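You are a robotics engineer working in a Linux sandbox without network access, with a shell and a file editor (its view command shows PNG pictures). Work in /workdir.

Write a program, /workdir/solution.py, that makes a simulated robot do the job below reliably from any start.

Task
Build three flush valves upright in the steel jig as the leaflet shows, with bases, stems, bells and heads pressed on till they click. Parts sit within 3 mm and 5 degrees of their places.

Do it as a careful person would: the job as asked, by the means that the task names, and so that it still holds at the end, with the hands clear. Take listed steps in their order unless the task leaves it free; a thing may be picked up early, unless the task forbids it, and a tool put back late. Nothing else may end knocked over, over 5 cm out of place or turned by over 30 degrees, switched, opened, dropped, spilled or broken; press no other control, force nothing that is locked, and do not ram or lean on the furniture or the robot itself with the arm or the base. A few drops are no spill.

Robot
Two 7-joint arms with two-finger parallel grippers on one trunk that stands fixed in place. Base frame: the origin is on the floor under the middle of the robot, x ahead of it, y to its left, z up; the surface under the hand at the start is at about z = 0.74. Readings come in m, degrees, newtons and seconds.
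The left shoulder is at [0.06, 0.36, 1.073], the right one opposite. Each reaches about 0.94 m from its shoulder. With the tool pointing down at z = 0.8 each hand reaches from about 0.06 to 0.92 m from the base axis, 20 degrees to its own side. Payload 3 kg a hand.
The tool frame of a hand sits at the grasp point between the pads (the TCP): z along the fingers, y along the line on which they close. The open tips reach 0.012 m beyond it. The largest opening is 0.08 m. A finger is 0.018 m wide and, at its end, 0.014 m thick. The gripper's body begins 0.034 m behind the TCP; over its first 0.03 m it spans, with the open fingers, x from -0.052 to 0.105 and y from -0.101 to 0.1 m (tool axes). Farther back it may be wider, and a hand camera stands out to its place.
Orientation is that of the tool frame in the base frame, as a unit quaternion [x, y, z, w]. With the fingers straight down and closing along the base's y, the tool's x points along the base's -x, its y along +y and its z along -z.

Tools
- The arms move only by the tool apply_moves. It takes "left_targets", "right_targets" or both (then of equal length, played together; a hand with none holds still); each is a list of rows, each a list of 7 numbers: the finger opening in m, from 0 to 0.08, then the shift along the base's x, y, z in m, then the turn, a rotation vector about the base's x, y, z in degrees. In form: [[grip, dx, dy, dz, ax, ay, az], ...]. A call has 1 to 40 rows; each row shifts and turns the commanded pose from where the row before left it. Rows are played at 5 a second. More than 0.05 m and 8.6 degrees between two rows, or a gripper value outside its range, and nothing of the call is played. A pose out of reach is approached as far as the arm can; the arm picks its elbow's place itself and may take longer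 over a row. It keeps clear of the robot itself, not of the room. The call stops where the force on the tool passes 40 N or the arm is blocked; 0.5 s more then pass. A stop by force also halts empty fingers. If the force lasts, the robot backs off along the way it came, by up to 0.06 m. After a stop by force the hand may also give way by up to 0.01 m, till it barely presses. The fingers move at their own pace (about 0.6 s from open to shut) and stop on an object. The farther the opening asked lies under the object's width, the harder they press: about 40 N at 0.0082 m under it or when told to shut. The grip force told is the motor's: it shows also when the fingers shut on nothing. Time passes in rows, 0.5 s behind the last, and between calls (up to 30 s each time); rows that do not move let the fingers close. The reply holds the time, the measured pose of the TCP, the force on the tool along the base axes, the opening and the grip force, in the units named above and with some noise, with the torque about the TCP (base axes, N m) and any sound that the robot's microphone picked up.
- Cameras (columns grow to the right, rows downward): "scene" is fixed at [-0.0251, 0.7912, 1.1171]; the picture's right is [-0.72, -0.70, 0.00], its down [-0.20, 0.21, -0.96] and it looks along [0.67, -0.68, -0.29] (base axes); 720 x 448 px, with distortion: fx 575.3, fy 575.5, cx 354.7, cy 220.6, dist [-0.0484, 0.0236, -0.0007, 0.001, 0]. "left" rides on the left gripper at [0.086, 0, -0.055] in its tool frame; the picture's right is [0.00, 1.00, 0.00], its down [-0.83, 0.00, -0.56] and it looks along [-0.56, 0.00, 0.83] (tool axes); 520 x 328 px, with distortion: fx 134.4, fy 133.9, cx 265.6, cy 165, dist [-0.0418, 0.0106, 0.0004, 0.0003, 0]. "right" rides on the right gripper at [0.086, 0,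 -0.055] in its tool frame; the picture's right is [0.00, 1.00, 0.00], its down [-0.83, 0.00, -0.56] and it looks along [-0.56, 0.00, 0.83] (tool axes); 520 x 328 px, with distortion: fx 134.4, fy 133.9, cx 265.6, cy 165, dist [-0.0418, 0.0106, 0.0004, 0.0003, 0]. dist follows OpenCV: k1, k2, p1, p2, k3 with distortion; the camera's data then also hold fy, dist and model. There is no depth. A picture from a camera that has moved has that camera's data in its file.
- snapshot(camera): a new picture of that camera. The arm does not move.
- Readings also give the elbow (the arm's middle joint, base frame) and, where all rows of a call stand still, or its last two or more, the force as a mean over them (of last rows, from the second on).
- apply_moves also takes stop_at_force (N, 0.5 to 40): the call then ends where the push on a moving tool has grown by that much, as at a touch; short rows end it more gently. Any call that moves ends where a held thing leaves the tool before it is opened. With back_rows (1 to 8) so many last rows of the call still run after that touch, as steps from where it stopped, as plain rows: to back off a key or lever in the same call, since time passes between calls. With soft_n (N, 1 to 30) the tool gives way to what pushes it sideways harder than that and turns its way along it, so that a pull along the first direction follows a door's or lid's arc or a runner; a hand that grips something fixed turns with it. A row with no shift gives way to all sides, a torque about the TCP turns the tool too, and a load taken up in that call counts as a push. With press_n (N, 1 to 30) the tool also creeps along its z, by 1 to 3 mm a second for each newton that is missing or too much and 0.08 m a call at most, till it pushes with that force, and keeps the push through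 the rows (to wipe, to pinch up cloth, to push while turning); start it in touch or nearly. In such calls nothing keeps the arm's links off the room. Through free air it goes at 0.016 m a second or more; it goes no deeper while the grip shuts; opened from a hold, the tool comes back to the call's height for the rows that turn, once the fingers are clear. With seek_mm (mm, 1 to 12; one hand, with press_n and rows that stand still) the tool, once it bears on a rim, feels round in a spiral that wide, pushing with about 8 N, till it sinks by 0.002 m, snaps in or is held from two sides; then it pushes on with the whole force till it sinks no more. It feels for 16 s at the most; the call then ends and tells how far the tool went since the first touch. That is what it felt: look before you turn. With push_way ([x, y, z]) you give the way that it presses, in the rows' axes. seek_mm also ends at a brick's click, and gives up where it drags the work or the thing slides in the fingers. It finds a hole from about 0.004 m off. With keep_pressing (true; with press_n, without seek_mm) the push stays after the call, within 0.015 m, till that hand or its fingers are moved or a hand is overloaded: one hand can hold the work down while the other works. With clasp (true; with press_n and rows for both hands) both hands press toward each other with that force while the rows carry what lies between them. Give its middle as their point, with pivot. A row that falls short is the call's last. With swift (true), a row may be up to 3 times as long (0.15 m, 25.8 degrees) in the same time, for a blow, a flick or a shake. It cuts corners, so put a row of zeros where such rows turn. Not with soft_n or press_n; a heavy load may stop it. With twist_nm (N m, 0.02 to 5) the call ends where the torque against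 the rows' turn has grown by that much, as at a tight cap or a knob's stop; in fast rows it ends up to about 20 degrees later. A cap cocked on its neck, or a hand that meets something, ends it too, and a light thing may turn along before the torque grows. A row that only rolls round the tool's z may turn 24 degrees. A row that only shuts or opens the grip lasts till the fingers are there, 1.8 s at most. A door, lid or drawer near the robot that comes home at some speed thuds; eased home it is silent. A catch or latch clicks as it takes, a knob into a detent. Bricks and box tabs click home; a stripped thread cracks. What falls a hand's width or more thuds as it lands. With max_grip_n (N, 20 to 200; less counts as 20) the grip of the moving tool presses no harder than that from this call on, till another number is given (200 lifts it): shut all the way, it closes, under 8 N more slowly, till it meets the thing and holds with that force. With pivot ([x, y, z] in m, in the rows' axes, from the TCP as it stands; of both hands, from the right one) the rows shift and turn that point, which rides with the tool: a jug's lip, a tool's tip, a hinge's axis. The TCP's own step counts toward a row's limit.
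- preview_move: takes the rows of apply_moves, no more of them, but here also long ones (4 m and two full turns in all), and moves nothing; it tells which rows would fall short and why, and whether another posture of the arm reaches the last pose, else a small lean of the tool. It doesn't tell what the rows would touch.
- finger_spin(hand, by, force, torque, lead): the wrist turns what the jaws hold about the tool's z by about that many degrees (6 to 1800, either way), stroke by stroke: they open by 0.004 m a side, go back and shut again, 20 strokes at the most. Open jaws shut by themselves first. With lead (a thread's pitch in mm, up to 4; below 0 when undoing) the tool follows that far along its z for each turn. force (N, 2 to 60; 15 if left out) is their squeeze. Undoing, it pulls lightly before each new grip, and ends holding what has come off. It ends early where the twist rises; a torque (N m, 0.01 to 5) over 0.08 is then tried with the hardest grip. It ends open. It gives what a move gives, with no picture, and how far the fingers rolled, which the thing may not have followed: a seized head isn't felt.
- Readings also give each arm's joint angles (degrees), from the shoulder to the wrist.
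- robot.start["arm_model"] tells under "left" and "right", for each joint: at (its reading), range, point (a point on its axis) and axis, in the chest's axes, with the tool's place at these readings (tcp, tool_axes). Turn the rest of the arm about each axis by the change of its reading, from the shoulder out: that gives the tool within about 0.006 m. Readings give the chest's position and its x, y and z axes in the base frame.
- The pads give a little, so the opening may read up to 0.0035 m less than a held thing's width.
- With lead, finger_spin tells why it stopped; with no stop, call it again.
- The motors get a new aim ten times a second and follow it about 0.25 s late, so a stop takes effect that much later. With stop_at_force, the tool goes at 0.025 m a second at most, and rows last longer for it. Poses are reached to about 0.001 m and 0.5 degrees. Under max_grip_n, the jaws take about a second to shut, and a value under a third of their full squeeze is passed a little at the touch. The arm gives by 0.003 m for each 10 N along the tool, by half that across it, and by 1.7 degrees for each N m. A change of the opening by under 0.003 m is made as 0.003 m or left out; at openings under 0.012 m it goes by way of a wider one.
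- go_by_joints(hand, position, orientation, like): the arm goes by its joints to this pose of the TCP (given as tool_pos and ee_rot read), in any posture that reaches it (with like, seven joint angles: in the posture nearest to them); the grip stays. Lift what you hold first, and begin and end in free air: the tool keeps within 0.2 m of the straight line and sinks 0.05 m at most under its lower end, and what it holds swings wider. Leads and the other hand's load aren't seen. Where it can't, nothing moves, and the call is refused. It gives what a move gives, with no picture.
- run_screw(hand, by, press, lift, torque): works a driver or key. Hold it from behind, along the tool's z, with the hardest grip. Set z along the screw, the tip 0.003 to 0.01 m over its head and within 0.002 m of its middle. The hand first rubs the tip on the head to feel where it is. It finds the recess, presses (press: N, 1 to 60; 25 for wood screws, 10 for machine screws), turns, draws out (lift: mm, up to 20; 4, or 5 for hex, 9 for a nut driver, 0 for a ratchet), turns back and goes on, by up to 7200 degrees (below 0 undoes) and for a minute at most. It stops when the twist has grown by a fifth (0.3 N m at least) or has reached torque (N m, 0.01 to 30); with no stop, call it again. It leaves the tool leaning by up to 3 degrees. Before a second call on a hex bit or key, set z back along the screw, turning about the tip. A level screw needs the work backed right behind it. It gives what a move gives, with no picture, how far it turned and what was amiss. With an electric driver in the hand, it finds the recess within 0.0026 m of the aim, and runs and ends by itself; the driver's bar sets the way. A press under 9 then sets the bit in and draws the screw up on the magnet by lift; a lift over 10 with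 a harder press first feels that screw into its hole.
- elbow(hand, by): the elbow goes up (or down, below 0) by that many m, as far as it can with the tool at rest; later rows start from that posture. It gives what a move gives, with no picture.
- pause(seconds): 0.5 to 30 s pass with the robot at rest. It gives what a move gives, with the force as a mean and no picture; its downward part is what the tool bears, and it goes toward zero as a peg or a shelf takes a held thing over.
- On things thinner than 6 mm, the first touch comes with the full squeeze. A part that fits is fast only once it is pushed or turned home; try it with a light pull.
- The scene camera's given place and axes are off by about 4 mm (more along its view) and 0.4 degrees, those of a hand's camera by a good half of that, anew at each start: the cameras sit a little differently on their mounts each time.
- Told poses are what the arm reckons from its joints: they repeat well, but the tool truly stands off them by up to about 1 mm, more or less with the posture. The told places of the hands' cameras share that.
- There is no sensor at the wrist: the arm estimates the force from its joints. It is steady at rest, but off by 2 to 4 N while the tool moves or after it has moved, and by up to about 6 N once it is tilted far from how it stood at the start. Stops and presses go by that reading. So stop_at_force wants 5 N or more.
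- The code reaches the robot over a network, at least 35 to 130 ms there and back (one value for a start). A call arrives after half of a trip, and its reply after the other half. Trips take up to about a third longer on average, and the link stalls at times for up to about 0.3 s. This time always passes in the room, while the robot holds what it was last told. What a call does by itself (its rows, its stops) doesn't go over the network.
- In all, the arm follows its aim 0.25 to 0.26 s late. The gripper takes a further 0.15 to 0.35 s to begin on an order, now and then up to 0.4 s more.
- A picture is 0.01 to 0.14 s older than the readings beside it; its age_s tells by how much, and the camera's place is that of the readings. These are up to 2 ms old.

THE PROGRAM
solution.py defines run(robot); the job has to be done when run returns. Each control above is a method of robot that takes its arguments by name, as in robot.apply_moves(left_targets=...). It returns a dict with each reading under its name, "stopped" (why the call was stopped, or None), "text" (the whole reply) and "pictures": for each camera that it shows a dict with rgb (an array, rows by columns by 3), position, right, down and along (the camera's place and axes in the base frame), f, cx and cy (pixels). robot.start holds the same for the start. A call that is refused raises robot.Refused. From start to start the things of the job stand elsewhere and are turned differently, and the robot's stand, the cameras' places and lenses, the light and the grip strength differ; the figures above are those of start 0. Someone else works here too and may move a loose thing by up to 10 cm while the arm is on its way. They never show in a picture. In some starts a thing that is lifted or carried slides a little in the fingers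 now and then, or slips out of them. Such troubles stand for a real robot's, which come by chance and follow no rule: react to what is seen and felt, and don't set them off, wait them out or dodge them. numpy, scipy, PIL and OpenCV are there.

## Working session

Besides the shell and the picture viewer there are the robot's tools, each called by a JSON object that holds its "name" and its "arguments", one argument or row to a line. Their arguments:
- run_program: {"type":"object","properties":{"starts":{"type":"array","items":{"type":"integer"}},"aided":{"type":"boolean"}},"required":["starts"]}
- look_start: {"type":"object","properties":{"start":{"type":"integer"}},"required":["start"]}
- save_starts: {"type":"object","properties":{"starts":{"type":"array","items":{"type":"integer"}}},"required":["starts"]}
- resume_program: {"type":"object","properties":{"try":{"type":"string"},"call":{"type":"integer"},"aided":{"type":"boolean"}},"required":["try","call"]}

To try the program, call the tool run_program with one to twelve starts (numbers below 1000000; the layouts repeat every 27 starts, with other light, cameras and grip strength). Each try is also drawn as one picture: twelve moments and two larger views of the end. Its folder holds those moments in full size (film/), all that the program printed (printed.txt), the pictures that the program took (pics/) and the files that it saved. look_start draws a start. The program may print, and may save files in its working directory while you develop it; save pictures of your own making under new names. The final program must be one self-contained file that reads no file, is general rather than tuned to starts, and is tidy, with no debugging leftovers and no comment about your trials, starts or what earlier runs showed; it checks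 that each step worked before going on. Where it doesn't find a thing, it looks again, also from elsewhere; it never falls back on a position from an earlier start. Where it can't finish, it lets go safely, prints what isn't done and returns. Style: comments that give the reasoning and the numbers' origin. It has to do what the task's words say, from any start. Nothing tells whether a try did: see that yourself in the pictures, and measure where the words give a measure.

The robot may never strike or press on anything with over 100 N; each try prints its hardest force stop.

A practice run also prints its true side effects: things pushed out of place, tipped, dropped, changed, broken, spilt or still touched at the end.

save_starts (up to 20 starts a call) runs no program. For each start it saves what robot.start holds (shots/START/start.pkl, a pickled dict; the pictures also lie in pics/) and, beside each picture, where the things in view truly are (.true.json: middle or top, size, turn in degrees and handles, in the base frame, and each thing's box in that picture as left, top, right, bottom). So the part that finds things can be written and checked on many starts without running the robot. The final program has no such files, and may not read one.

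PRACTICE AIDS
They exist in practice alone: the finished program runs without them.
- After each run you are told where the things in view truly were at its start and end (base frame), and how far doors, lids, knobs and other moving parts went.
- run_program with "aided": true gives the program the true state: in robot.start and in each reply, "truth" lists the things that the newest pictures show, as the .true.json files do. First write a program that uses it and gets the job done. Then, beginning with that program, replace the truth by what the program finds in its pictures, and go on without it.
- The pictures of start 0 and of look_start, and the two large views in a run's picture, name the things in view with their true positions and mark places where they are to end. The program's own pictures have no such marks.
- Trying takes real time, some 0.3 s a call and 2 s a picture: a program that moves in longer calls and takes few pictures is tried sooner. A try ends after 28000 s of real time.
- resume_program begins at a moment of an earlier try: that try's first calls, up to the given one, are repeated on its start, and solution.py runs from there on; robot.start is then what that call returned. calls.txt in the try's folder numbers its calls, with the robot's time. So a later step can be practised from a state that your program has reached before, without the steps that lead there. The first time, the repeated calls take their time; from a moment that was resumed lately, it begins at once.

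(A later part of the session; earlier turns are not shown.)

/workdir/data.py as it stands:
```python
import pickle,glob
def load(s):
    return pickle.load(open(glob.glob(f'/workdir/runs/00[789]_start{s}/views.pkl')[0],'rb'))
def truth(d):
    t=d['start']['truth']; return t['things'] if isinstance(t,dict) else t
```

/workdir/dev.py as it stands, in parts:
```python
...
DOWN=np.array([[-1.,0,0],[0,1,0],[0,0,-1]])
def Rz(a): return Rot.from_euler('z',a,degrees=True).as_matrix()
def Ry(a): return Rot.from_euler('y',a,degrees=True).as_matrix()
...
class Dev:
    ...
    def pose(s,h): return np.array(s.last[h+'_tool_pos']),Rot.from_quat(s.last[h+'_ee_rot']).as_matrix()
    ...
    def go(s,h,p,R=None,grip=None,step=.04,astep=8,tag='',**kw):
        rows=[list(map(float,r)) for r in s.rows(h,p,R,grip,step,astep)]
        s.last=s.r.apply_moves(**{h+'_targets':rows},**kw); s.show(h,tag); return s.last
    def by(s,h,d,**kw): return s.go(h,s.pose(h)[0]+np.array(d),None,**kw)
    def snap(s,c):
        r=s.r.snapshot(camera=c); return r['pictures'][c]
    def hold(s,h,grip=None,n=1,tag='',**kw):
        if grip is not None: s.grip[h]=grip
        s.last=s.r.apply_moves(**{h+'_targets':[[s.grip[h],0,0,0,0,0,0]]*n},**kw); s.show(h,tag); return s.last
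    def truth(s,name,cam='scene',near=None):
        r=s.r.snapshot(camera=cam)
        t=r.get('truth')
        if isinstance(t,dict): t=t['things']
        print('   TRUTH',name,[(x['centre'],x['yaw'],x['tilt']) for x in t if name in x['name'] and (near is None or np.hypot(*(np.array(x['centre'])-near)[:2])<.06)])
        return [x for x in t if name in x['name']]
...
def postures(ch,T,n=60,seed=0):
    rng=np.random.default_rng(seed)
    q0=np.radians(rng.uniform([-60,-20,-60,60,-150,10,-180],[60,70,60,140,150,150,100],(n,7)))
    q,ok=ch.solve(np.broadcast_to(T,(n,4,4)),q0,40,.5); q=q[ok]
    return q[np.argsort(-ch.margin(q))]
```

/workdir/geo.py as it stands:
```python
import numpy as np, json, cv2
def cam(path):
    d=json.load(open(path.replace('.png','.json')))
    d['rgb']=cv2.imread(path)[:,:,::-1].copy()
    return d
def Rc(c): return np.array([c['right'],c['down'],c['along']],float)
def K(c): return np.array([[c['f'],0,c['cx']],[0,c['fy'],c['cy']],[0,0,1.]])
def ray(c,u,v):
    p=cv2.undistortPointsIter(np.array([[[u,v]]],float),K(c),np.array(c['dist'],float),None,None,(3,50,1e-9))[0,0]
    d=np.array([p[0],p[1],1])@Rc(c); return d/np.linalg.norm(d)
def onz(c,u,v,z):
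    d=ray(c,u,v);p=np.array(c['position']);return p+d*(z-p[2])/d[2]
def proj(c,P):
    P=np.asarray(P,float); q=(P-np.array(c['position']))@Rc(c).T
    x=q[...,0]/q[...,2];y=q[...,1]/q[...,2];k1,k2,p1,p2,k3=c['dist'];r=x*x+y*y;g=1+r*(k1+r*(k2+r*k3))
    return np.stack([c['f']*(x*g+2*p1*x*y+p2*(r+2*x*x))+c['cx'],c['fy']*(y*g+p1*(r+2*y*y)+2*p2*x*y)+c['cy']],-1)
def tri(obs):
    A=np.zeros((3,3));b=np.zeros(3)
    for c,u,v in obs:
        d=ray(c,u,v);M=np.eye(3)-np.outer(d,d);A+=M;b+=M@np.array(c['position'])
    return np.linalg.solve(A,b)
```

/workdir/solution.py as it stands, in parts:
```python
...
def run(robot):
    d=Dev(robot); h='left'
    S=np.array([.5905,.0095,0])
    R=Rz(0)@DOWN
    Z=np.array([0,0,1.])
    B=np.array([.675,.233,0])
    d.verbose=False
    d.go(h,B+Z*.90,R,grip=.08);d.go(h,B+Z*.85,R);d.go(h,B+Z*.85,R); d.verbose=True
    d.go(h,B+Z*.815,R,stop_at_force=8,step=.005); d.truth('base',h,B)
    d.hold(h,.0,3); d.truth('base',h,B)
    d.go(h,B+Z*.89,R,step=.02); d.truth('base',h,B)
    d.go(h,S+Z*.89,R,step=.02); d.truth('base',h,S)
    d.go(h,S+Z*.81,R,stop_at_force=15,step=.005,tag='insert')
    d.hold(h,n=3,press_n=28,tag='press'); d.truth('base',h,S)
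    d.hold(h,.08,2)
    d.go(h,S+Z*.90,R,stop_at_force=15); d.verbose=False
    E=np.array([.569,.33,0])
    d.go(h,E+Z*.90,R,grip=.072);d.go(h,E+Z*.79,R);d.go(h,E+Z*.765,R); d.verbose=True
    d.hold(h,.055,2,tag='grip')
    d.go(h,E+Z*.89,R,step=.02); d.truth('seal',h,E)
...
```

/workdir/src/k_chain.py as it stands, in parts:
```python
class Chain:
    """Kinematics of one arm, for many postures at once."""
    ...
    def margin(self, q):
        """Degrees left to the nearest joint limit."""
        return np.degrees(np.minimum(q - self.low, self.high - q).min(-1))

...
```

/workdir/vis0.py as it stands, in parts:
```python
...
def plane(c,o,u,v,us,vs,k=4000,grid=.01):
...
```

{"name": "resume_program", "arguments": {
  "try": "010_start0",
  "call": 12,
  "aided": true
}}

```text
start 0: the program ran to its end; ended at 75 s after 52 calls; force stops 0; side effects: fv base3 on the floor; picture: runs/013_start0/film.png
truly, at the start (base frame, m): outlet washer middle [0.467, 0.427, 0.759], turned -90.0 degrees; disc seal middle [0.569, 0.427, 0.76], turned -90.0 degrees; outlet washer middle [0.467, 0.33, 0.759], turned -90.0 degrees; disc seal middle [0.569, 0.33, 0.76], turned -90.0 degrees; outlet washer middle [0.467, 0.233, 0.759], turned -90.0 degrees; disc seal middle [0.569, 0.233, 0.76], turned -90.0 degrees; outlet base middle [0.675, 0.427, 0.787], turned -90.0 degrees; overflow stem middle [0.689, -0.223, 0.866], turned -90.0 degrees; valve bell middle [0.576, -0.225, 0.805], turned -89.0 degrees; lifting head middle [0.44, -0.127, 0.754], turned 3.0 degrees; outlet base middle [0.675, 0.33, 0.787], turned -65.0 degrees; overflow stem middle [0.715, -0.295, 0.768], turned 34.0 degrees; valve bell middle [0.578, -0.322, 0.805], turned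 -49.0 degrees; lifting head middle [0.396, -0.266, 0.758], turned 148.0 degrees; outlet base middle [0.675, 0.233, 0.787], turned -40.0 degrees; overflow stem middle [0.888, -0.385, 0.763], turned -92.0 degrees
truly, at the end (base frame, m): outlet washer middle [0.467, 0.427, 0.759], turned -90.0 degrees; disc seal middle [0.569, 0.427, 0.76], turned -90.0 degrees; outlet washer middle [0.467, 0.33, 0.759], turned -90.0 degrees; disc seal middle [0.592, 0.012, 0.8], turned -90.0 degrees; outlet washer middle [0.583, -0.018, 0.83], turned -10.0 degrees; disc seal middle [0.569, 0.233, 0.76], turned -90.0 degrees; outlet base middle [0.675, 0.427, 0.787], turned -90.0 degrees; overflow stem middle [0.592, 0.012, 0.916], turned -90.0 degrees; valve bell middle [0.576, -0.225, 0.805], turned -89.0 degrees; lifting head middle [0.44, -0.127, 0.754], turned 3.0 degrees; outlet base middle [0.675, 0.33, 0.787], turned -65.0 degrees; overflow stem middle [0.715, -0.295, 0.768], turned 34.0 degrees; valve bell middle [0.578, -0.322, 0.805], turned -49.0 degrees; lifting head middle [0.396, -0.266, 0.758], turned 148.0 degrees; overflow stem middle [0.888, -0.385, 0.763], turned -92.0 degrees; valve bell middle [0.547, -0.467, 0.779], turned -125.0 degrees
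 0.0 q [27.4, 28.6, 6.3, 107.6, -5.1, 43.9, 37.0] []
 t 32.1 [0.5879, 0.0074, 0.8872] [-0.2  0.1  0. ] F [1.8, 0.9, 0.9] M [0.01, 0.32, -0.09] gap 0.08 0.1 q [27.2, 28.1, 6.9, 108.1, -4.3, 44.0, 36.4] []
grip t 37.8 [0.5687, 0.3308, 0.7646] [ 0.  -0.3 -0.1] F [-0.7, 0.7, 1.2] M [-0.1, -0.14, -0.08] gap 0.0575 9.7 q [4.4, 28.6, -0.9, 133.5, 1.2, 17.7, 2.4] []
 t 39.8 [0.5688, 0.3298, 0.8903] [ 0.3 -0.2  0.5] F [0.0, 0.2, -0.6] M [-0.05, -0.15, -0.15] gap 0.0575 9.7 q [5.2, 10.3, -1.7, 135.7, -0.1, 33.9, 4.0] []
   TRUTH seal [([0.568, 0.329, 0.885], -90.0, 0)]
 t 42.2 [0.5905, 0.0094, 0.8898] [-0.2  0.3 -0.3] F [0.3, 0.5, 1.6] M [0.05, -0.03, -0.04] gap 0.0575 9.7 q [26.6, 28.2, 7.3, 107.5, -4.2, 44.8, 35.8] []
 t 43.1 [0.5902, 0.0087, 0.8596] [0.  0.1 0.1] F [0.0, -0.7, 0.1] M [0.01, -0.07, -0.05] gap 0.0575 9.4 q [27.2, 31.2, 6.7, 107.8, -5.2, 41.4, 36.9] []
   TRUTH seal [([0.59, 0.008, 0.855], -90.0, 1)]
touch t 46.7 [0.5904, 0.0105, 0.8299] [0.  0.1 0.1] F [-0.4, 1.5, 1.7] M [0.01, -0.07, 0.05] gap 0.0575 9.6 q [27.4, 34.3, 6.2, 107.8, -5.6, 38.3, 37.1] []
   TRUTH seal [([0.59, 0.01, 0.825], -90.0, 1)]
 t 47.5 [0.5903, 0.0104, 0.8312] [0.  0.1 0.1] F [-0.1, 0.8, 0.9] M [0.13, 0.03, 0.09] gap 0.0575 9.9 q [27.4, 34.2, 6.2, 107.8, -5.6, 38.4, 37.1] []
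 t 48.8 [0.5903, 0.0105, 0.8312] [0.  0.1 0.1] F [0.0, 0.8, 1.0] M [0.13, 0.04, 0.07] gap 0.0685 0.0 q [27.4, 34.2, 6.2, 107.8, -5.6, 38.4, 37.1] []
   TRUTH seal [([0.591, 0.009, 0.804], -91.0, 9)]
   TRUTH stem [([0.687, -0.222, 1.0], -90.0, 1)]
   TRUTH stem [([0.59, 0.01, 0.981], -90.0, 0)]
insert t 70.3 [0.5909, 0.0114, 1.0226] [ 0.2 -0.2 -0.2] F [0.2, 0.4, 2.3] M [0.21, -0.07, -0.11] gap 0.0239 40.4 q [21.5, 20.1, 15.2, 99.6, -5.8, 60.8, 38.8] ['stopped in row 15 (right hand): the force on the tool changed by as much as was asked; the']
   TRUTH stem [([0.591, 0.012, 0.923], -90.0, 1)]
press t 71.5 [0.5911, 0.0106, 1.0155] [ 0.5 -0.1 -0.2] F [-0.9, -0.2, 18.1] M [-0.07, 0.24, 0.03] gap 0.0239 40.0 q [21.4, 20.5, 15.1, 100.1, -5.8, 59.9, 38.7] ['heard: snap']
   TRUTH stem [([0.591, 0.012, 0.916], -90.0, 1)]
 t 73.8 [0.5909, 0.0106, 1.0153] [ 0.3 -0.2 -0.2] F [0.0, 0.1, 1.5] M [-0.06, 0.1, 0.0] gap 0.05 0.0 q [21.5, 20.4, 15.1, 100.2, -5.9, 59.8, 38.8] []
 t 75.0 [0.5895, 0.009, 1.0912] [-0.3  0.5 -0.2] F [-0.3, 0.2, 0.1] M [0.03, -0.08, -0.08] gap 0.05 0.1 q [21.5, 17.3, 15.4, 93.2, -4.8, 70.7, 38.0] []
   TRUTH stem [([0.592, 0.012, 0.916], -90.0, 0)]
   TRUTH seal [([0.592, 0.012, 0.8], -90.0, 0)]
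```

```bash
cd /workdir; cut -c1-260 runs/013_start0/printed.txt | head -16; ls runs/013_start0/pics | head -20
```

```text
 t 21.0 [0.674, 0.233, 0.8339] [ 0.  -0.1 -0.1] F [0.3, 1.0, 1.0] M [-0.1, 0.03, 0.08] gap 0.0796 0.1 q [9.7, 32.5, 2.0, 109.9, -1.8, 37.5, 12.8] ['stopped in row 6 (left hand): the force on the tool changed by as much as was asked; the c']
   TRUTH base [([0.675, 0.233, 0.787], -40.0, 0)]
 t 22.6 [0.674, 0.2331, 0.834] [-0.1 -0.1 -0.1] F [0.5, 0.7, 1.3] M [-0.08, 0.11, 0.02] gap 0.0664 39.6 q [9.6, 32.5, 2.1, 110.0, -1.7, 37.4, 12.7] []
   TRUTH base [([0.675, 0.232, 0.788], -40.0, 0)]
 t 23.8 [0.675, 0.2329, 0.8895] [ 0.3  0.2 -0.1] F [0.9, 1.0, -1.0] M [-0.07, 0.06, 0.1] gap 0.0664 39.7 q [9.7, 26.8, 2.1, 109.6, -1.8, 43.9, 12.8] []
   TRUTH base [([0.676, 0.232, 0.843], -40.0, 1)]
 t 26.8 [0.5913, 0.0103, 0.8902] [ 0.2 -0.3  0. ] F [1.5, 3.0, 2.1] M [-0.13, 0.12, -0.06] gap 0.0664 39.8 q [27.3, 28.0, 6.6, 107.8, -4.9, 44.3, 36.6] []
   TRUTH base [([0.593, 0.01, 0.844], -40.0, 1)]
insert t 28.1 [0.5926, 0.0119, 0.8855] [ 0.5 -0.5  0.2] F [1.8, 2.3, 1.5] M [0.14, -0.23, 0.16] gap 0.0664 38.9 q [27.4, 28.4, 6.3, 107.9, -5.3, 43.9, 37.0] ['stopped in row 3 (left hand): the force on the tool changed by as much as was asked; the c']
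press t 29.2 [0.5928, 0.0117, 0.8855] [ 0.3 -0.5  0.5] F [-5.2, 10.2, 26.7] M [0.37, 0.12, 0.03] gap 0.0664 39.8 q [27.5, 28.5, 6.2, 107.7, -5.2, 43.8, 37.2] []
   TRUTH base [([0.594, 0.012, 0.839], -39.0, 2)]
 t 31.0 [0.5936, 0.0113, 0.8854] [ 0.3 -0.5  0.5] F [0.7, -0.1, 1.7] M [-0.06, 0.08, -0.01] gap 0.08 0.0 q [27.4, 28.6, 6.3, 107.6, -5.1, 43.9, 37.0] []
 t 32.1 [0.5879, 0.0074, 0.8872] [-0.2  0.1  0. ] F [1.8, 0.9, 0.9] M [0.01, 0.32, -0.09] gap 0.08 0.1 q [27.2, 28.1, 6.9, 108.1, -4.3, 44.0, 36.4] []
grip t 37.8 [0.5687, 0.3308, 0.7646] [ 0.  -0.3 -0.1] F [-0.7, 0.7, 1.2] M [-0.1, -0.14, -0.08] gap 0.0575 9.7 q [4.4, 28.6, -0.9, 133.5, 1.2, 17.7, 2.4] []
 t 39.8 [0.5688, 0.3298, 0.8903] [ 0.3 -0.2  0.5] F [0.0, 0.2, -0.6] M [-0.05, -0.15, -0.15] gap 0.0575 9.7 q [5.2, 10.3, -1.7, 135.7, -0.1, 33.9, 4.0] []
   TRUTH seal [([0.568, 0.329, 0.885], -90.0, 0)]
022_left.json
022_left.png
024_left.json
024_left.png
026_left.json
026_left.png
029_left.json
029_left.png
032_left.json
032_left.png
042_left.json
042_left.png
046_left.json
046_left.png
048_left.json
048_left.png
052_left.json
052_left.png
055_left.json
055_left.png
```

```bash
cd /workdir
python3 - <<'EOF'
s=open('/workdir/solution.py').read()
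s=s.replace("""d.go(h,B+Z*.815,R,stop_at_force=8,step=.005); d.truth('base',h,B)""","d.go(h,B+Z*.8345,R,step=.005)")
s=s.replace("B+Z*.89,R,step=.02","B+Z*.91,R,step=.02").replace("d.go(h,S+Z*.89,R,step=.02); d.truth('base',h,S)","d.go(h,S+Z*.91,R,step=.02);d.go(h,S+Z*.90,R,step=.02); d.truth('base',h,S)")
open('/workdir/solution.py','w').write(s)
EOF
```

```text
(no output)
```

{"name": "resume_program", "arguments": {
  "try": "010_start0",
  "call": 12,
  "aided": true
}}

```text
start 0: the program ran to its end; ended at 77 s after 52 calls; force stops 0; side effects: none; picture: runs/014_start0/film.png
truly, at the start (base frame, m): outlet washer middle [0.467, 0.427, 0.759], turned -90.0 degrees; disc seal middle [0.569, 0.427, 0.76], turned -90.0 degrees; outlet washer middle [0.467, 0.33, 0.759], turned -90.0 degrees; disc seal middle [0.569, 0.33, 0.76], turned -90.0 degrees; outlet washer middle [0.467, 0.233, 0.759], turned -90.0 degrees; disc seal middle [0.569, 0.233, 0.76], turned -90.0 degrees; outlet base middle [0.675, 0.427, 0.787], turned -90.0 degrees; overflow stem middle [0.689, -0.223, 0.866], turned -90.0 degrees; valve bell middle [0.576, -0.225, 0.805], turned -89.0 degrees; lifting head middle [0.44, -0.127, 0.754], turned 3.0 degrees; outlet base middle [0.675, 0.33, 0.787], turned -65.0 degrees; overflow stem middle [0.715, -0.295, 0.768], turned 34.0 degrees; valve bell middle [0.578, -0.322, 0.805], turned -49.0 degrees; lifting head middle [0.396, -0.266, 0.758], turned 148.0 degrees; outlet base middle [0.675, 0.233, 0.787], turned -40.0 degrees; overflow stem middle [0.888, -0.385, 0.763], turned -92.0 degrees
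truly, at the end (base frame, m): outlet washer middle [0.467, 0.427, 0.759], turned -90.0 degrees; disc seal middle [0.569, 0.427, 0.76], turned -90.0 degrees; outlet washer middle [0.467, 0.33, 0.759], turned -90.0 degrees; disc seal middle [0.59, 0.009, 0.812], turned -90.0 degrees; outlet washer middle [0.59, 0.01, 0.801], turned -91.0 degrees; disc seal middle [0.569, 0.233, 0.76], turned -90.0 degrees; outlet base middle [0.675, 0.427, 0.787], turned -90.0 degrees; overflow stem middle [0.59, 0.009, 0.929], turned -90.0 degrees; valve bell middle [0.576, -0.225, 0.805], turned -89.0 degrees; lifting head middle [0.44, -0.127, 0.754], turned 3.0 degrees; outlet base middle [0.675, 0.33, 0.787], turned -65.0 degrees; overflow stem middle [0.715, -0.295, 0.768], turned 34.0 degrees; valve bell middle [0.578, -0.322, 0.805], turned -49.0 degrees; lifting head middle [0.396, -0.266, 0.758], turned 148.0 degrees; outlet base middle [0.59, 0.01, 0.797], turned -41.0 degrees; overflow stem middle [0.888, -0.385, 0.763], turned -92.0 degrees
  0.3] F [0.2, 1.1, 0.2] M [-0.07, -0.05, 0.0] gap 0.08 0.1 q [26.8, 28.4, 7.1, 107.6, -4.6, 44.5, 36.7] []
grip t 42.5 [0.5691, 0.3297, 0.7653] [0.1 0.  0.2] F [-0.3, 0.5, 1.6] M [0.01, 0.05, 0.03] gap 0.0575 10.1 q [4.2, 28.5, -0.6, 133.2, 0.7, 18.2, 3.1] []
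 t 44.4 [0.5688, 0.3301, 0.8901] [-0.3  0.1  0.2] F [1.4, -0.3, -0.1] M [0.07, 0.19, 0.06] gap 0.0575 9.8 q [3.8, 10.5, -0.5, 135.4, 0.8, 34.2, 2.9] []
   TRUTH seal [([0.569, 0.329, 0.884], -90.0, 0)]
 t 46.8 [0.5905, 0.0094, 0.8899] [-0.1  0.2 -0.1] F [-0.3, 2.9, -0.4] M [-0.28, 0.07, 0.04] gap 0.0575 9.8 q [26.2, 28.2, 7.8, 107.6, -5.0, 44.7, 36.5] []
 t 47.6 [0.5906, 0.0095, 0.8601] [ 0.1 -0.2 -0.2] F [0.1, 0.5, 0.5] M [0.04, 0.09, 0.07] gap 0.0575 10.9 q [26.7, 31.1, 7.2, 107.9, -5.9, 41.3, 37.1] []
   TRUTH seal [([0.59, 0.009, 0.855], -90.0, 0)]
touch t 49.6 [0.5907, 0.0098, 0.8504] [ 0.1 -0.1 -0.2] F [0.0, 0.1, 2.9] M [0.11, -0.01, -0.06] gap 0.0575 10.1 q [26.7, 32.2, 7.1, 107.9, -6.1, 40.3, 37.2] ['stopped in row 7 (left hand): the force on the tool changed by as much as was asked; the c']
   TRUTH seal [([0.59, 0.009, 0.845], -90.0, 0)]
 t 50.4 [0.5906, 0.0096, 0.8512] [ 0.2 -0.1 -0.2] F [-0.1, 1.2, 1.7] M [-0.04, 0.04, -0.1] gap 0.0575 10.0 q [26.8, 32.0, 7.1, 107.9, -6.1, 40.4, 37.2] []
 t 51.6 [0.5907, 0.0096, 0.8512] [ 0.2 -0.1 -0.2] F [-0.2, 1.2, 1.8] M [-0.07, 0.05, -0.1] gap 0.0674 0.0 q [26.8, 32.0, 7.1, 107.9, -6.1, 40.4, 37.2] []
   TRUTH seal [([0.59, 0.009, 0.812], -90.0, 0)]
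   TRUTH stem [([0.688, -0.223, 1.002], -89.0, 0)]
   TRUTH stem [([0.59, 0.009, 0.981], -90.0, 0)]
insert t 72.8 [0.5903, 0.0094, 1.0278] [-0.1 -0.1  0. ] F [-0.4, 0.0, 0.1] M [-0.03, 0.01, -0.09] gap 0.0239 40.2 q [21.5, 19.6, 15.2, 99.3, -5.9, 61.7, 38.6] ['stopped in row 14 (right hand): the force on the tool changed by as much as was asked; the']
   TRUTH stem [([0.59, 0.009, 0.929], -90.0, 0)]
press t 74.0 [0.5911, 0.0102, 1.0274] [-0.1 -0.2 -0.1] F [-2.3, -1.1, 23.6] M [-0.35, 0.04, -0.04] gap 0.0239 40.6 q [21.5, 20.0, 15.1, 99.0, -6.0, 61.7, 38.7] []
   TRUTH stem [([0.591, 0.01, 0.929], -90.0, 0)]
 t 75.9 [0.5913, 0.0102, 1.0276] [-0.1 -0.1 -0.1] F [-0.7, -1.0, -0.1] M [0.09, -0.1, -0.02] gap 0.05 0.2 q [21.5, 19.9, 15.1, 99.0, -5.9, 61.8, 38.6] []
 t 76.9 [0.5888, 0.0084, 1.0857] [ 0.3  0.3 -0.1] F [0.3, -1.3, -0.6] M [0.05, -0.01, -0.14] gap 0.05 0.1 q [21.2, 16.9, 15.5, 94.5, -4.4, 69.3, 37.7] []
   TRUTH stem [([0.59, 0.009, 0.929], -90.0, 0)]
   TRUTH seal [([0.59, 0.009, 0.812], -90.0, 0)]
```

```bash
cd /workdir; cut -c1-260 runs/014_start0/printed.txt | head -14; tail -3 runs/014_start0/calls.txt; grep -c heard runs/014_start0/printed.txt
```

```text
 t 20.6 [0.6741, 0.2326, 0.8338] [ 0.2 -0.3  0.5] F [0.1, 0.6, 4.1] M [-0.02, 0.01, 0.12] gap 0.0796 0.3 q [10.0, 32.5, 1.8, 110.1, -2.0, 37.2, 13.5] []
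 t 22.2 [0.6741, 0.2328, 0.8345] [ 0.2 -0.3  0.3] F [-0.3, 0.4, 4.7] M [-0.02, -0.01, 0.02] gap 0.0664 39.6 q [10.0, 32.4, 1.8, 110.1, -2.0, 37.2, 13.5] []
   TRUTH base [([0.675, 0.232, 0.788], -41.0, 1)]
 t 23.6 [0.6747, 0.233, 0.909] [ 0.2  0.3 -0.2] F [0.7, -0.3, -1.5] M [-0.08, 0.14, -0.19] gap 0.0664 40.3 q [9.6, 25.0, 2.2, 109.1, -1.5, 46.3, 12.5] []
   TRUTH base [([0.675, 0.232, 0.862], -41.0, 1)]
 t 26.6 [0.5906, 0.0099, 0.9103] [-0.1  0.   0. ] F [1.1, 1.6, 0.5] M [-0.03, -0.01, -0.01] gap 0.0664 39.8 q [26.5, 26.1, 7.4, 107.5, -4.4, 46.6, 36.2] []
 t 27.4 [0.5909, 0.0095, 0.8997] [-0.1  0.  -0.1] F [-0.2, 1.1, 2.3] M [-0.14, -0.04, -0.05] gap 0.0664 39.4 q [26.6, 27.1, 7.4, 107.7, -4.6, 45.5, 36.2] []
   TRUTH base [([0.591, 0.009, 0.853], -41.0, 1)]
insert t 30.9 [0.5906, 0.0101, 0.8437] [ 0.  -0.2 -0.1] F [-0.1, 0.2, 2.9] M [0.19, 0.03, 0.05] gap 0.0664 40.7 q [27.2, 32.8, 6.5, 108.0, -5.7, 39.3, 37.0] ['heard: snap', 'stopped in row 14 (left hand): the force on the tool changed by as much as was asked; 
press t 32.0 [0.5907, 0.0103, 0.8433] [-0.1 -0.5 -0.2] F [-12.0, 9.0, 27.5] M [0.24, 0.02, -0.01] gap 0.0664 40.0 q [27.3, 32.9, 6.4, 108.0, -5.9, 39.0, 37.0] []
   TRUTH base [([0.591, 0.01, 0.797], -41.0, 0)]
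 t 34.1 [0.5908, 0.0104, 0.8435] [-0.1 -0.5 -0.2] F [-1.4, -0.5, 3.0] M [0.12, -0.04, -0.21] gap 0.08 0.1 q [27.3, 32.7, 6.4, 108.2, -5.8, 39.0, 37.0] []
 t 36.9 [0.5909, 0.0089, 0.8876] [-0.1  0.2  0.3] F [0.2, 1.1, 0.2] M [-0.07, -0.05, 0.0] gap 0.08 0.1 q [26.8, 28.4, 7.1, 107.6, -4.6, 44.5, 36.7] []
grip t 42.5 [0.5691, 0.3297, 0.7653] [0.1 0.  0.2] F [-0.3, 0.5, 1.6] M [0.01, 0.05, 0.03] gap 0.0575 10.1 q [4.2, 28.5, -0.6, 133.2, 0.7, 18.2, 3.1] []
62 76.9 s apply_moves
63 76.9 s snapshot
64 77.0 s snapshot
1
```

```bash
cd /workdir; tail -12 runs/014_start0/calls.txt; cat > solution.py <<'EOF'
import sys,time,os
sys.path.insert(0,'/workdir')
from dev import *
def run(robot):
    d=Dev(robot); h='right'; d.grip[h]=0
    S=np.array([.5905,.0095,0]);Z=np.array([0,0,1.])
    print(robot.start['text'])
    for i in range(2):
        d.hold(h,n=10,press_n=30,tag='press'); d.truth('stem',h,S); d.truth('seal',h,S)
    print(d.last['text'])
    d.hold(h,n=3)
    d.by(h,[0,0,.005]); d.truth('stem',h,S); d.truth('seal',h,S)
    d.by(h,[0,0,.005]); d.truth('stem',h,S); d.truth('seal',h,S)
    d.by(h,[0,0,.005]); d.truth('stem',h,S); d.truth('seal',h,S)
    d.by(h,[0,0,.005]); d.truth('stem',h,S); d.truth('seal',h,S)
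EOF
```

```text
53 66.8 s snapshot
54 68.7 s apply_moves
55 69.5 s apply_moves
56 69.5 s snapshot
57 72.8 s apply_moves
58 72.9 s snapshot
59 74.0 s apply_moves
60 74.1 s snapshot
61 75.9 s apply_moves
62 76.9 s apply_moves
63 76.9 s snapshot
64 77.0 s snapshot
```

{"name": "resume_program", "arguments": {
  "try": "014_start0",
  "call": 57,
  "aided": true
}}

```text
start 0: the program ran to its end; ended at 83 s after 19 calls; force stops 0; side effects: fv stem1 is still touched; picture: runs/015_start0/film.png
truly, at the start (base frame, m): outlet washer middle [0.467, 0.427, 0.759], turned -90.0 degrees; disc seal middle [0.569, 0.427, 0.76], turned -90.0 degrees; outlet washer middle [0.467, 0.33, 0.759], turned -90.0 degrees; disc seal middle [0.569, 0.33, 0.76], turned -90.0 degrees; outlet washer middle [0.467, 0.233, 0.759], turned -90.0 degrees; disc seal middle [0.569, 0.233, 0.76], turned -90.0 degrees; outlet base middle [0.675, 0.427, 0.787], turned -90.0 degrees; overflow stem middle [0.689, -0.223, 0.866], turned -90.0 degrees; valve bell middle [0.576, -0.225, 0.805], turned -89.0 degrees; lifting head middle [0.44, -0.127, 0.754], turned 3.0 degrees; outlet base middle [0.675, 0.33, 0.787], turned -65.0 degrees; overflow stem middle [0.715, -0.295, 0.768], turned 34.0 degrees; valve bell middle [0.578, -0.322, 0.805], turned -49.0 degrees; lifting head middle [0.396, -0.266, 0.758], turned 148.0 degrees; outlet base middle [0.675, 0.233, 0.787], turned -40.0 degrees; overflow stem middle [0.888, -0.385, 0.763], turned -92.0 degrees
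truly, at the end (base frame, m): outlet washer middle [0.467, 0.427, 0.759], turned -90.0 degrees; disc seal middle [0.569, 0.427, 0.76], turned -90.0 degrees; outlet washer middle [0.467, 0.33, 0.759], turned -90.0 degrees; disc seal middle [0.588, 0.008, 0.813], turned -90.0 degrees; outlet washer middle [0.59, 0.009, 0.801], turned -91.0 degrees; disc seal middle [0.569, 0.233, 0.76], turned -90.0 degrees; outlet base middle [0.675, 0.427, 0.787], turned -90.0 degrees; overflow stem middle [0.589, 0.009, 0.93], turned -90.0 degrees; valve bell middle [0.576, -0.225, 0.805], turned -89.0 degrees; lifting head middle [0.44, -0.127, 0.754], turned 3.0 degrees; outlet base middle [0.675, 0.33, 0.787], turned -65.0 degrees; overflow stem middle [0.715, -0.295, 0.768], turned 34.0 degrees; valve bell middle [0.578, -0.322, 0.805], turned -49.0 degrees; lifting head middle [0.396, -0.266, 0.758], turned 148.0 degrees; outlet base middle [0.59, 0.01, 0.797], turned -41.0 degrees; overflow stem middle [0.888, -0.385, 0.763], turned -92.0 degrees
-0.27, 0.05, -0.08] gap 0.0239 40.2 q [21.6, 20.0, 15.1, 99.2, -6.1, 61.2, 38.8] ['heard: snap']
   TRUTH stem [([0.591, 0.01, 0.928], -90.0, 1)]
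   TRUTH seal [([0.59, 0.009, 0.812], -90.0, 0)]
press t 78.0 [0.5926, 0.0107, 1.0263] [ 0.1 -0.6 -0.1] F [-2.4, -3.0, 30.3] M [-0.16, 0.0, -0.09] gap 0.0239 40.0 q [21.6, 20.0, 15.1, 99.2, -6.1, 61.1, 38.7] []
   TRUTH stem [([0.591, 0.01, 0.928], -90.0, 1)]
   TRUTH seal [([0.59, 0.009, 0.812], -90.0, 0)]
clock: 78.0
left_tool_pos: [0.549, 0.2494, 1.0011]
left_ee_rot: [-0.001, 1.0, 0.002, 0.001]
left_wrist_force: [-0.3, 0.3, 1.7]
left_mean force: [-0.3, 0.31, 1.68]
left_moment: [0.04, 0.0, 0.08]
left_finger_gap: 0.0674
left_finger_force: 0.0
left_joint angles: [10.5, -2.7, 2.2, 132.9, -0.1, 49.7, 13.0]
left_elbow: [0.1262, 0.3451, 1.393]
right_tool_pos: [0.5926, 0.0107, 1.0263]
right_ee_rot: [0.001, 1.0, 0.001, 0.005]
right_wrist_force: [-2.4, -3.0, 30.3]
right_mean force: [-2.2, -3.04, 29.74]
right_moment: [-0.16, 0.0, -0.09]
right_finger_gap: 0.0239
right_finger_force: 40.0
right_joint angles: [21.6, 20.0, 15.1, 99.2, -6.1, 61.1, 38.7]
right_elbow: [0.2221, -0.273, 1.3429]
right joints allow a turn about the tool's z of: [80.0, -270.0]
chest position: [-0.0005, -0.0, 1.073]
chest axes: [[1.0, 0.0, 0.0007], [0.0, 1.0, 0.0001], [-0.0007, -0.0001, 1.0]]
 t 79.3 [0.5927, 0.0107, 1.0263] [ 0.2 -0.6 -0.1] F [-2.3, -2.8, 30.1] M [-0.13, -0.04, -0.08] gap 0.0239 40.3 q [21.6, 20.0, 15.1, 99.2, -6.1, 61.0, 38.7] []
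 t 80.1 [0.5917, 0.0101, 1.0263] [ 0.5 -1.1 -0.1] F [1.7, -1.3, 21.8] M [0.11, -0.26, -0.11] gap 0.0239 40.0 q [21.5, 19.5, 15.0, 100.0, -6.0, 60.1, 38.7] []
   TRUTH stem [([0.591, 0.01, 0.928], -90.0, 0)]
   TRUTH seal [([0.591, 0.009, 0.812], -90.0, 0)]
 t 81.0 [0.5914, 0.0101, 1.0263] [ 0.5 -0.9 -0.1] F [2.2, -0.9, 15.1] M [0.16, -0.27, -0.11] gap 0.0239 39.8 q [21.5, 19.5, 15.1, 100.0, -5.9, 60.3, 38.7] []
   TRUTH stem [([0.591, 0.01, 0.928], -90.0, 0)]
   TRUTH seal [([0.591, 0.009, 0.812], -90.0, 0)]
 t 81.8 [0.5911, 0.0097, 1.0263] [ 0.5 -0.6 -0.1] F [2.9, 1.6, 5.9] M [0.24, -0.25, -0.09] gap 0.0239 40.7 q [21.4, 19.4, 15.1, 100.0, -5.6, 60.4, 38.4] []
   TRUTH stem [([0.591, 0.009, 0.928], -90.0, 0)]
   TRUTH seal [([0.591, 0.009, 0.812], -90.0, 0)]
 t 82.7 [0.59, 0.0093, 1.0281] [ 0.1  0.2 -0.1] F [0.5, 0.7, 0.7] M [-0.08, 0.01, -0.09] gap 0.0239 40.2 q [21.4, 19.7, 15.1, 99.2, -5.6, 61.9, 38.4] []
   TRUTH stem [([0.589, 0.009, 0.93], -90.0, 1)]
   TRUTH seal [([0.588, 0.008, 0.813], -90.0, 1)]
```

```bash
cd /workdir
cat > t1.py <<'EOF'
from dev import *
import data
st=data.load(0)['start']
for h in ('right','left'):
    ch=Chain(st['arm_model'][h],np.array(st['chest position']))
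    for P in ([.576,-.225,.835],[.578,-.42,.835],[.70,-.32,.835],[.45,0,.83],[.45,.25,.83],[.59,.12,.92],[.59,-.1,.92],[.74,.17,.92]):
        out=[]
        for az in range(-150,181,30):
            R=Rz(az)@Ry(-84)@DOWN@Rz(180)
            q=postures(ch,pose(P,R),30)
            out.append('%3d'%ch.margin(q)[0] if len(q) else '  .')
        print(h,P,' '.join(out))
print(list(range(-150,181,30)))
EOF
python3 t1.py
```

```text
right [0.576, -0.225, 0.835]   .  32  47  55  40  20  22  40  56  47  32   .
right [0.578, -0.42, 0.835]  30  45  57  41  31  15  37  48  52  39  22   .
right [0.7, -0.32, 0.835]   .   .  38  52  42   5  34  55  42  12   .   .
right [0.45, 0, 0.83]   .   .  33  48  54  39  17  25  41  57  46  31
right [0.45, 0.25, 0.83]   .   .   .   .  25  44  33   6  44  42  18   .
right [0.59, 0.12, 0.92]   .   .   .  17  50  51   7  18  59  47   .   .
right [0.59, -0.1, 0.92]   .   .  43  60  48  27   .  42  53  56  37   .
right [0.74, 0.17, 0.92]   .   .   .   .   .  40   6  38  33   .   .   .
left [0.576, -0.225, 0.835]   .  27  42  13  23  40  18   .   .   .   .   .
left [0.578, -0.42, 0.835]   .   .   .   .   .   .   .   .   .   .   .   .
left [0.7, -0.32, 0.835]   .   .   .   .   .   .   .   .   .   .   .   .
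left [0.45, 0, 0.83]  46  57  41  25  17  39  54  48  33   .   .  31
left [0.45, 0.25, 0.83]  52  54  36  21  13  12  22  37  55  51  46  46
left [0.59, 0.12, 0.92]  38  56  52  41   .  24  46  62  46   .   .   .
left [0.59, -0.1, 0.92]   .  48  59  20   5  49  53  29   .   .   .   .
left [0.74, 0.17, 0.92]   .  18  50  58  12  13  58  49   .   .   .   .
[-150, -120, -90, -60, -30, 0, 30, 60, 90, 120, 150, 180]
```

```bash
cd /workdir; cat > solution.py <<'EOF'
import sys,time,os,pickle
sys.path.insert(0,'/workdir')
from dev import *
def run(robot):
    d=Dev(robot); h='left'; d.verbose=False
    c=robot.start['pictures']['scene']; p=np.array(c['position']); out=[]
    right,down,al=[np.array(c[k]) for k in('right','down','along')]
    P=p+al*.62+down*.09
    for R,g in ((np.stack([np.cross(-al,down),-al,down],1),.08),(np.stack([np.cross(al,down),al,down],1),.08),(np.stack([-al,np.cross(down,-al),down],1),.08),(np.stack([-al,np.cross(down,-al),down],1),.024),(np.stack([al,np.cross(down,al),down],1),.08)):
        R=Rot.from_matrix(R).as_matrix()
        d.go(h,P,R,grip=g);d.hold(h,n=3); d.verbose=True; d.go(h,P,R); d.verbose=False
        out.append((dict(d.snap('scene')),d.pose(h),d.last))
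    pickle.dump(out,open('hand.pkl','wb'))
EOF
```

```text
(no output)
```

{"name": "run_program", "arguments": {
  "starts": [0],
  "aided": true
}}

```text
start 0: the program ran to its end; ended at 20 s after 20 calls; force stops 0; side effects: none; picture: runs/016_start0/film.png
truly, at the start (base frame, m): outlet washer middle [0.467, 0.427, 0.759], turned -90.0 degrees; disc seal middle [0.569, 0.427, 0.76], turned -90.0 degrees; outlet washer middle [0.467, 0.33, 0.759], turned -90.0 degrees; disc seal middle [0.569, 0.33, 0.76], turned -90.0 degrees; outlet washer middle [0.467, 0.233, 0.759], turned -90.0 degrees; disc seal middle [0.569, 0.233, 0.76], turned -90.0 degrees; outlet base middle [0.675, 0.427, 0.787], turned -90.0 degrees; overflow stem middle [0.689, -0.223, 0.866], turned -90.0 degrees; valve bell middle [0.576, -0.225, 0.805], turned -89.0 degrees; lifting head middle [0.44, -0.127, 0.754], turned 3.0 degrees; outlet base middle [0.675, 0.33, 0.787], turned -65.0 degrees; overflow stem middle [0.715, -0.295, 0.768], turned 34.0 degrees; valve bell middle [0.578, -0.322, 0.805], turned -49.0 degrees; lifting head middle [0.396, -0.266, 0.758], turned 148.0 degrees; outlet base middle [0.675, 0.233, 0.787], turned -40.0 degrees; overflow stem middle [0.888, -0.385, 0.763], turned -92.0 degrees
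truly, at the end (base frame, m): outlet washer middle [0.467, 0.427, 0.759], turned -90.0 degrees; disc seal middle [0.569, 0.427, 0.76], turned -90.0 degrees; outlet washer middle [0.467, 0.33, 0.759], turned -90.0 degrees; disc seal middle [0.569, 0.33, 0.76], turned -90.0 degrees; outlet washer middle [0.467, 0.233, 0.759], turned -90.0 degrees; disc seal middle [0.569, 0.233, 0.76], turned -90.0 degrees; outlet base middle [0.675, 0.427, 0.787], turned -90.0 degrees; overflow stem middle [0.689, -0.223, 0.866], turned -90.0 degrees; valve bell middle [0.576, -0.225, 0.805], turned -89.0 degrees; lifting head middle [0.44, -0.127, 0.754], turned 3.0 degrees; outlet base middle [0.675, 0.33, 0.787], turned -65.0 degrees; overflow stem middle [0.715, -0.295, 0.768], turned 34.0 degrees; valve bell middle [0.578, -0.322, 0.805], turned -49.0 degrees; lifting head middle [0.396, -0.266, 0.758], turned 148.0 degrees; outlet base middle [0.675, 0.233, 0.787], turned -40.0 degrees; overflow stem middle [0.888, -0.385, 0.763], turned -92.0 degrees
 t 4.2 [0.3712, 0.3849, 0.8511] [16.   6.5 44. ] F [1.7, 0.2, 1.7] M [0.04, 0.25, 0.0] gap 0.08 0.1 q [-0.9, -5.9, -0.4, 163.6, -21.4, 35.9, 61.9] []
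 t 10.8 [0.3711, 0.3882, 0.8512] [ 18.6 -15.7 168.2] F [1.3, -1.2, 1.3] M [0.08, 0.15, 0.11] gap 0.08 0.1 q [-73.0, -98.6, 95.0, 156.9, 81.5, 94.2, 118.5] ['left hand out of reach, approached as far as the arm can: row 1 (row 1: joint 2, 7 at its ']
 t 13.6 [0.3712, 0.3897, 0.8514] [ 18.8 -15.7 168.6] F [0.6, -0.9, 1.3] M [0.02, -0.02, 0.01] gap 0.08 0.1 q [-73.4, -98.5, 95.0, 156.8, 81.5, 94.2, 118.7] ['left hand out of reach, approached as far as the arm can: row 1 (row 1: joint 2, 7 at its ']
 t 16.8 [0.3713, 0.3915, 0.8519] [ 19.  -15.6 169. ] F [0.6, 0.7, 2.3] M [-0.05, 0.08, -0.11] gap 0.0244 0.1 q [-73.8, -98.4, 94.8, 156.7, 81.3, 94.3, 118.9] ['left hand out of reach, approached as far as the arm can: row 1 (row 1: joint 2, 7 at its ']
 t 20.3 [0.3707, 0.3854, 0.8505] [ 19.5  -7.9 132.7] F [1.1, 0.4, 1.9] M [-0.05, 0.23, 0.16] gap 0.08 0.0 q [-73.9, -79.1, 94.6, 157.7, 73.1, 76.9, 86.4] []
```

```bash
cd /workdir; cat > t2.py <<'EOF'
import pickle
from vis0 import *
o=pickle.load(open('runs/016_start0/hand.pkl','rb'))
ims=[]
c,(p,R),l=o[0]; ims.append(plane(c,p,R[:,0],-R[:,2],(-.09,.14),(-.03,.2),k=3000))
c,(p,R),l=o[4]; ims.append(plane(c,p,R[:,1],-R[:,2],(-.12,.12),(-.03,.2),k=3000))
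cv2.imwrite('v/a.png',np.hstack(ims))
for c,(p,R),l in o: print(np.round((np.array(c['position'])-p)@R,3))
EOF
python3 t2.py
```

```text
[-0.    0.62 -0.09]
[-0.504 -0.356 -0.096]
[-0.501 -0.359 -0.095]
[-0.499 -0.36  -0.094]
[-0.619  0.006 -0.093]
```

View /workdir/v/a.png

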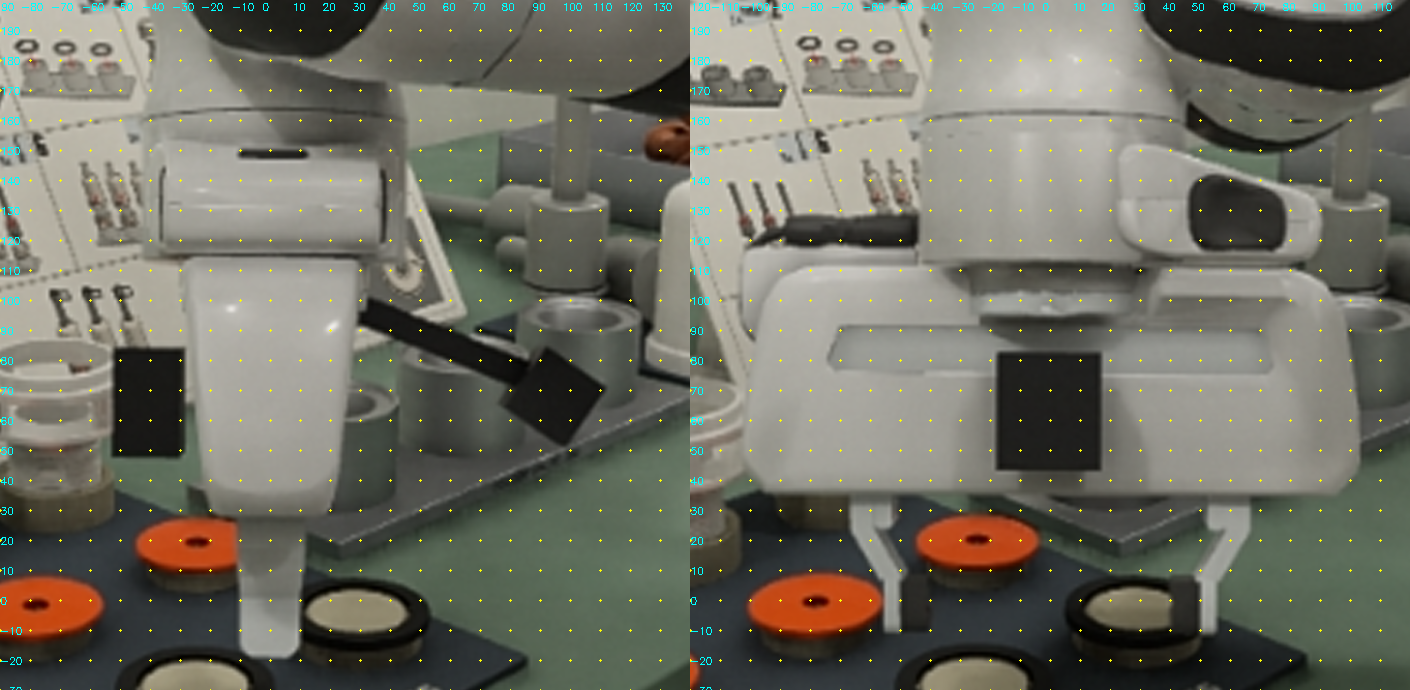

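```bash
cd /workdir
cat > solution.py <<'EOF'
import sys,time,os,pickle
sys.path.insert(0,'/workdir')
from dev import *
def run(robot):
    d=Dev(robot); h='right'; d.grip[h]=0; d.verbose=False
    S=np.array([.5905,.0095,0]);Z=np.array([0,0,1.])
    d.hold(h,n=10,press_n=30,tag='press')
    d.by(h,[0,0,.018]); d.hold(h,.05,2); d.go(h,S+Z*1.1,DOWN,grip=.08)
    B=np.array([.576,-.225,.834]); R=Rz(-30)@Ry(-62)@DOWN; a=Rz(-30)@[1,0,0]
    d.go('left',[.50,.25,1.0],Rz(-70)@Ry(-20)@DOWN)
    d.go(h,[.56,-.2,1.1],DOWN); d.verbose=True
    d.go(h,B-.004*a+Z*.15,R,step=.02,astep=4)
    d.go(h,B-.004*a+Z*.05,R,step=.02); d.snap(h)
    d.go(h,B-.004*a,R,step=.01,stop_at_force=8); d.snap(h)
    d.hold(h,0,3); d.truth('bell',h,B)
    d.go(h,B-.004*a+Z*.1,R,step=.02); d.truth('bell',h,B)
    d.go(h,B-.004*a+Z*.32,R,step=.02)
    R=Rz(0)@Ry(-62)@DOWN; a=np.array([1,0,0])
    d.go(h,S-.004*a+Z*1.15,R,step=.02,astep=4); d.go(h,S-.004*a+Z*1.15,R); d.truth('bell',h,S); d.snap('left'); d.snap('scene')
    d.go(h,S-.004*a+Z*1.05,R,step=.02); d.truth('bell',h,S); d.truth('stem','left',S)
EOF
```

```text
(no output)
```

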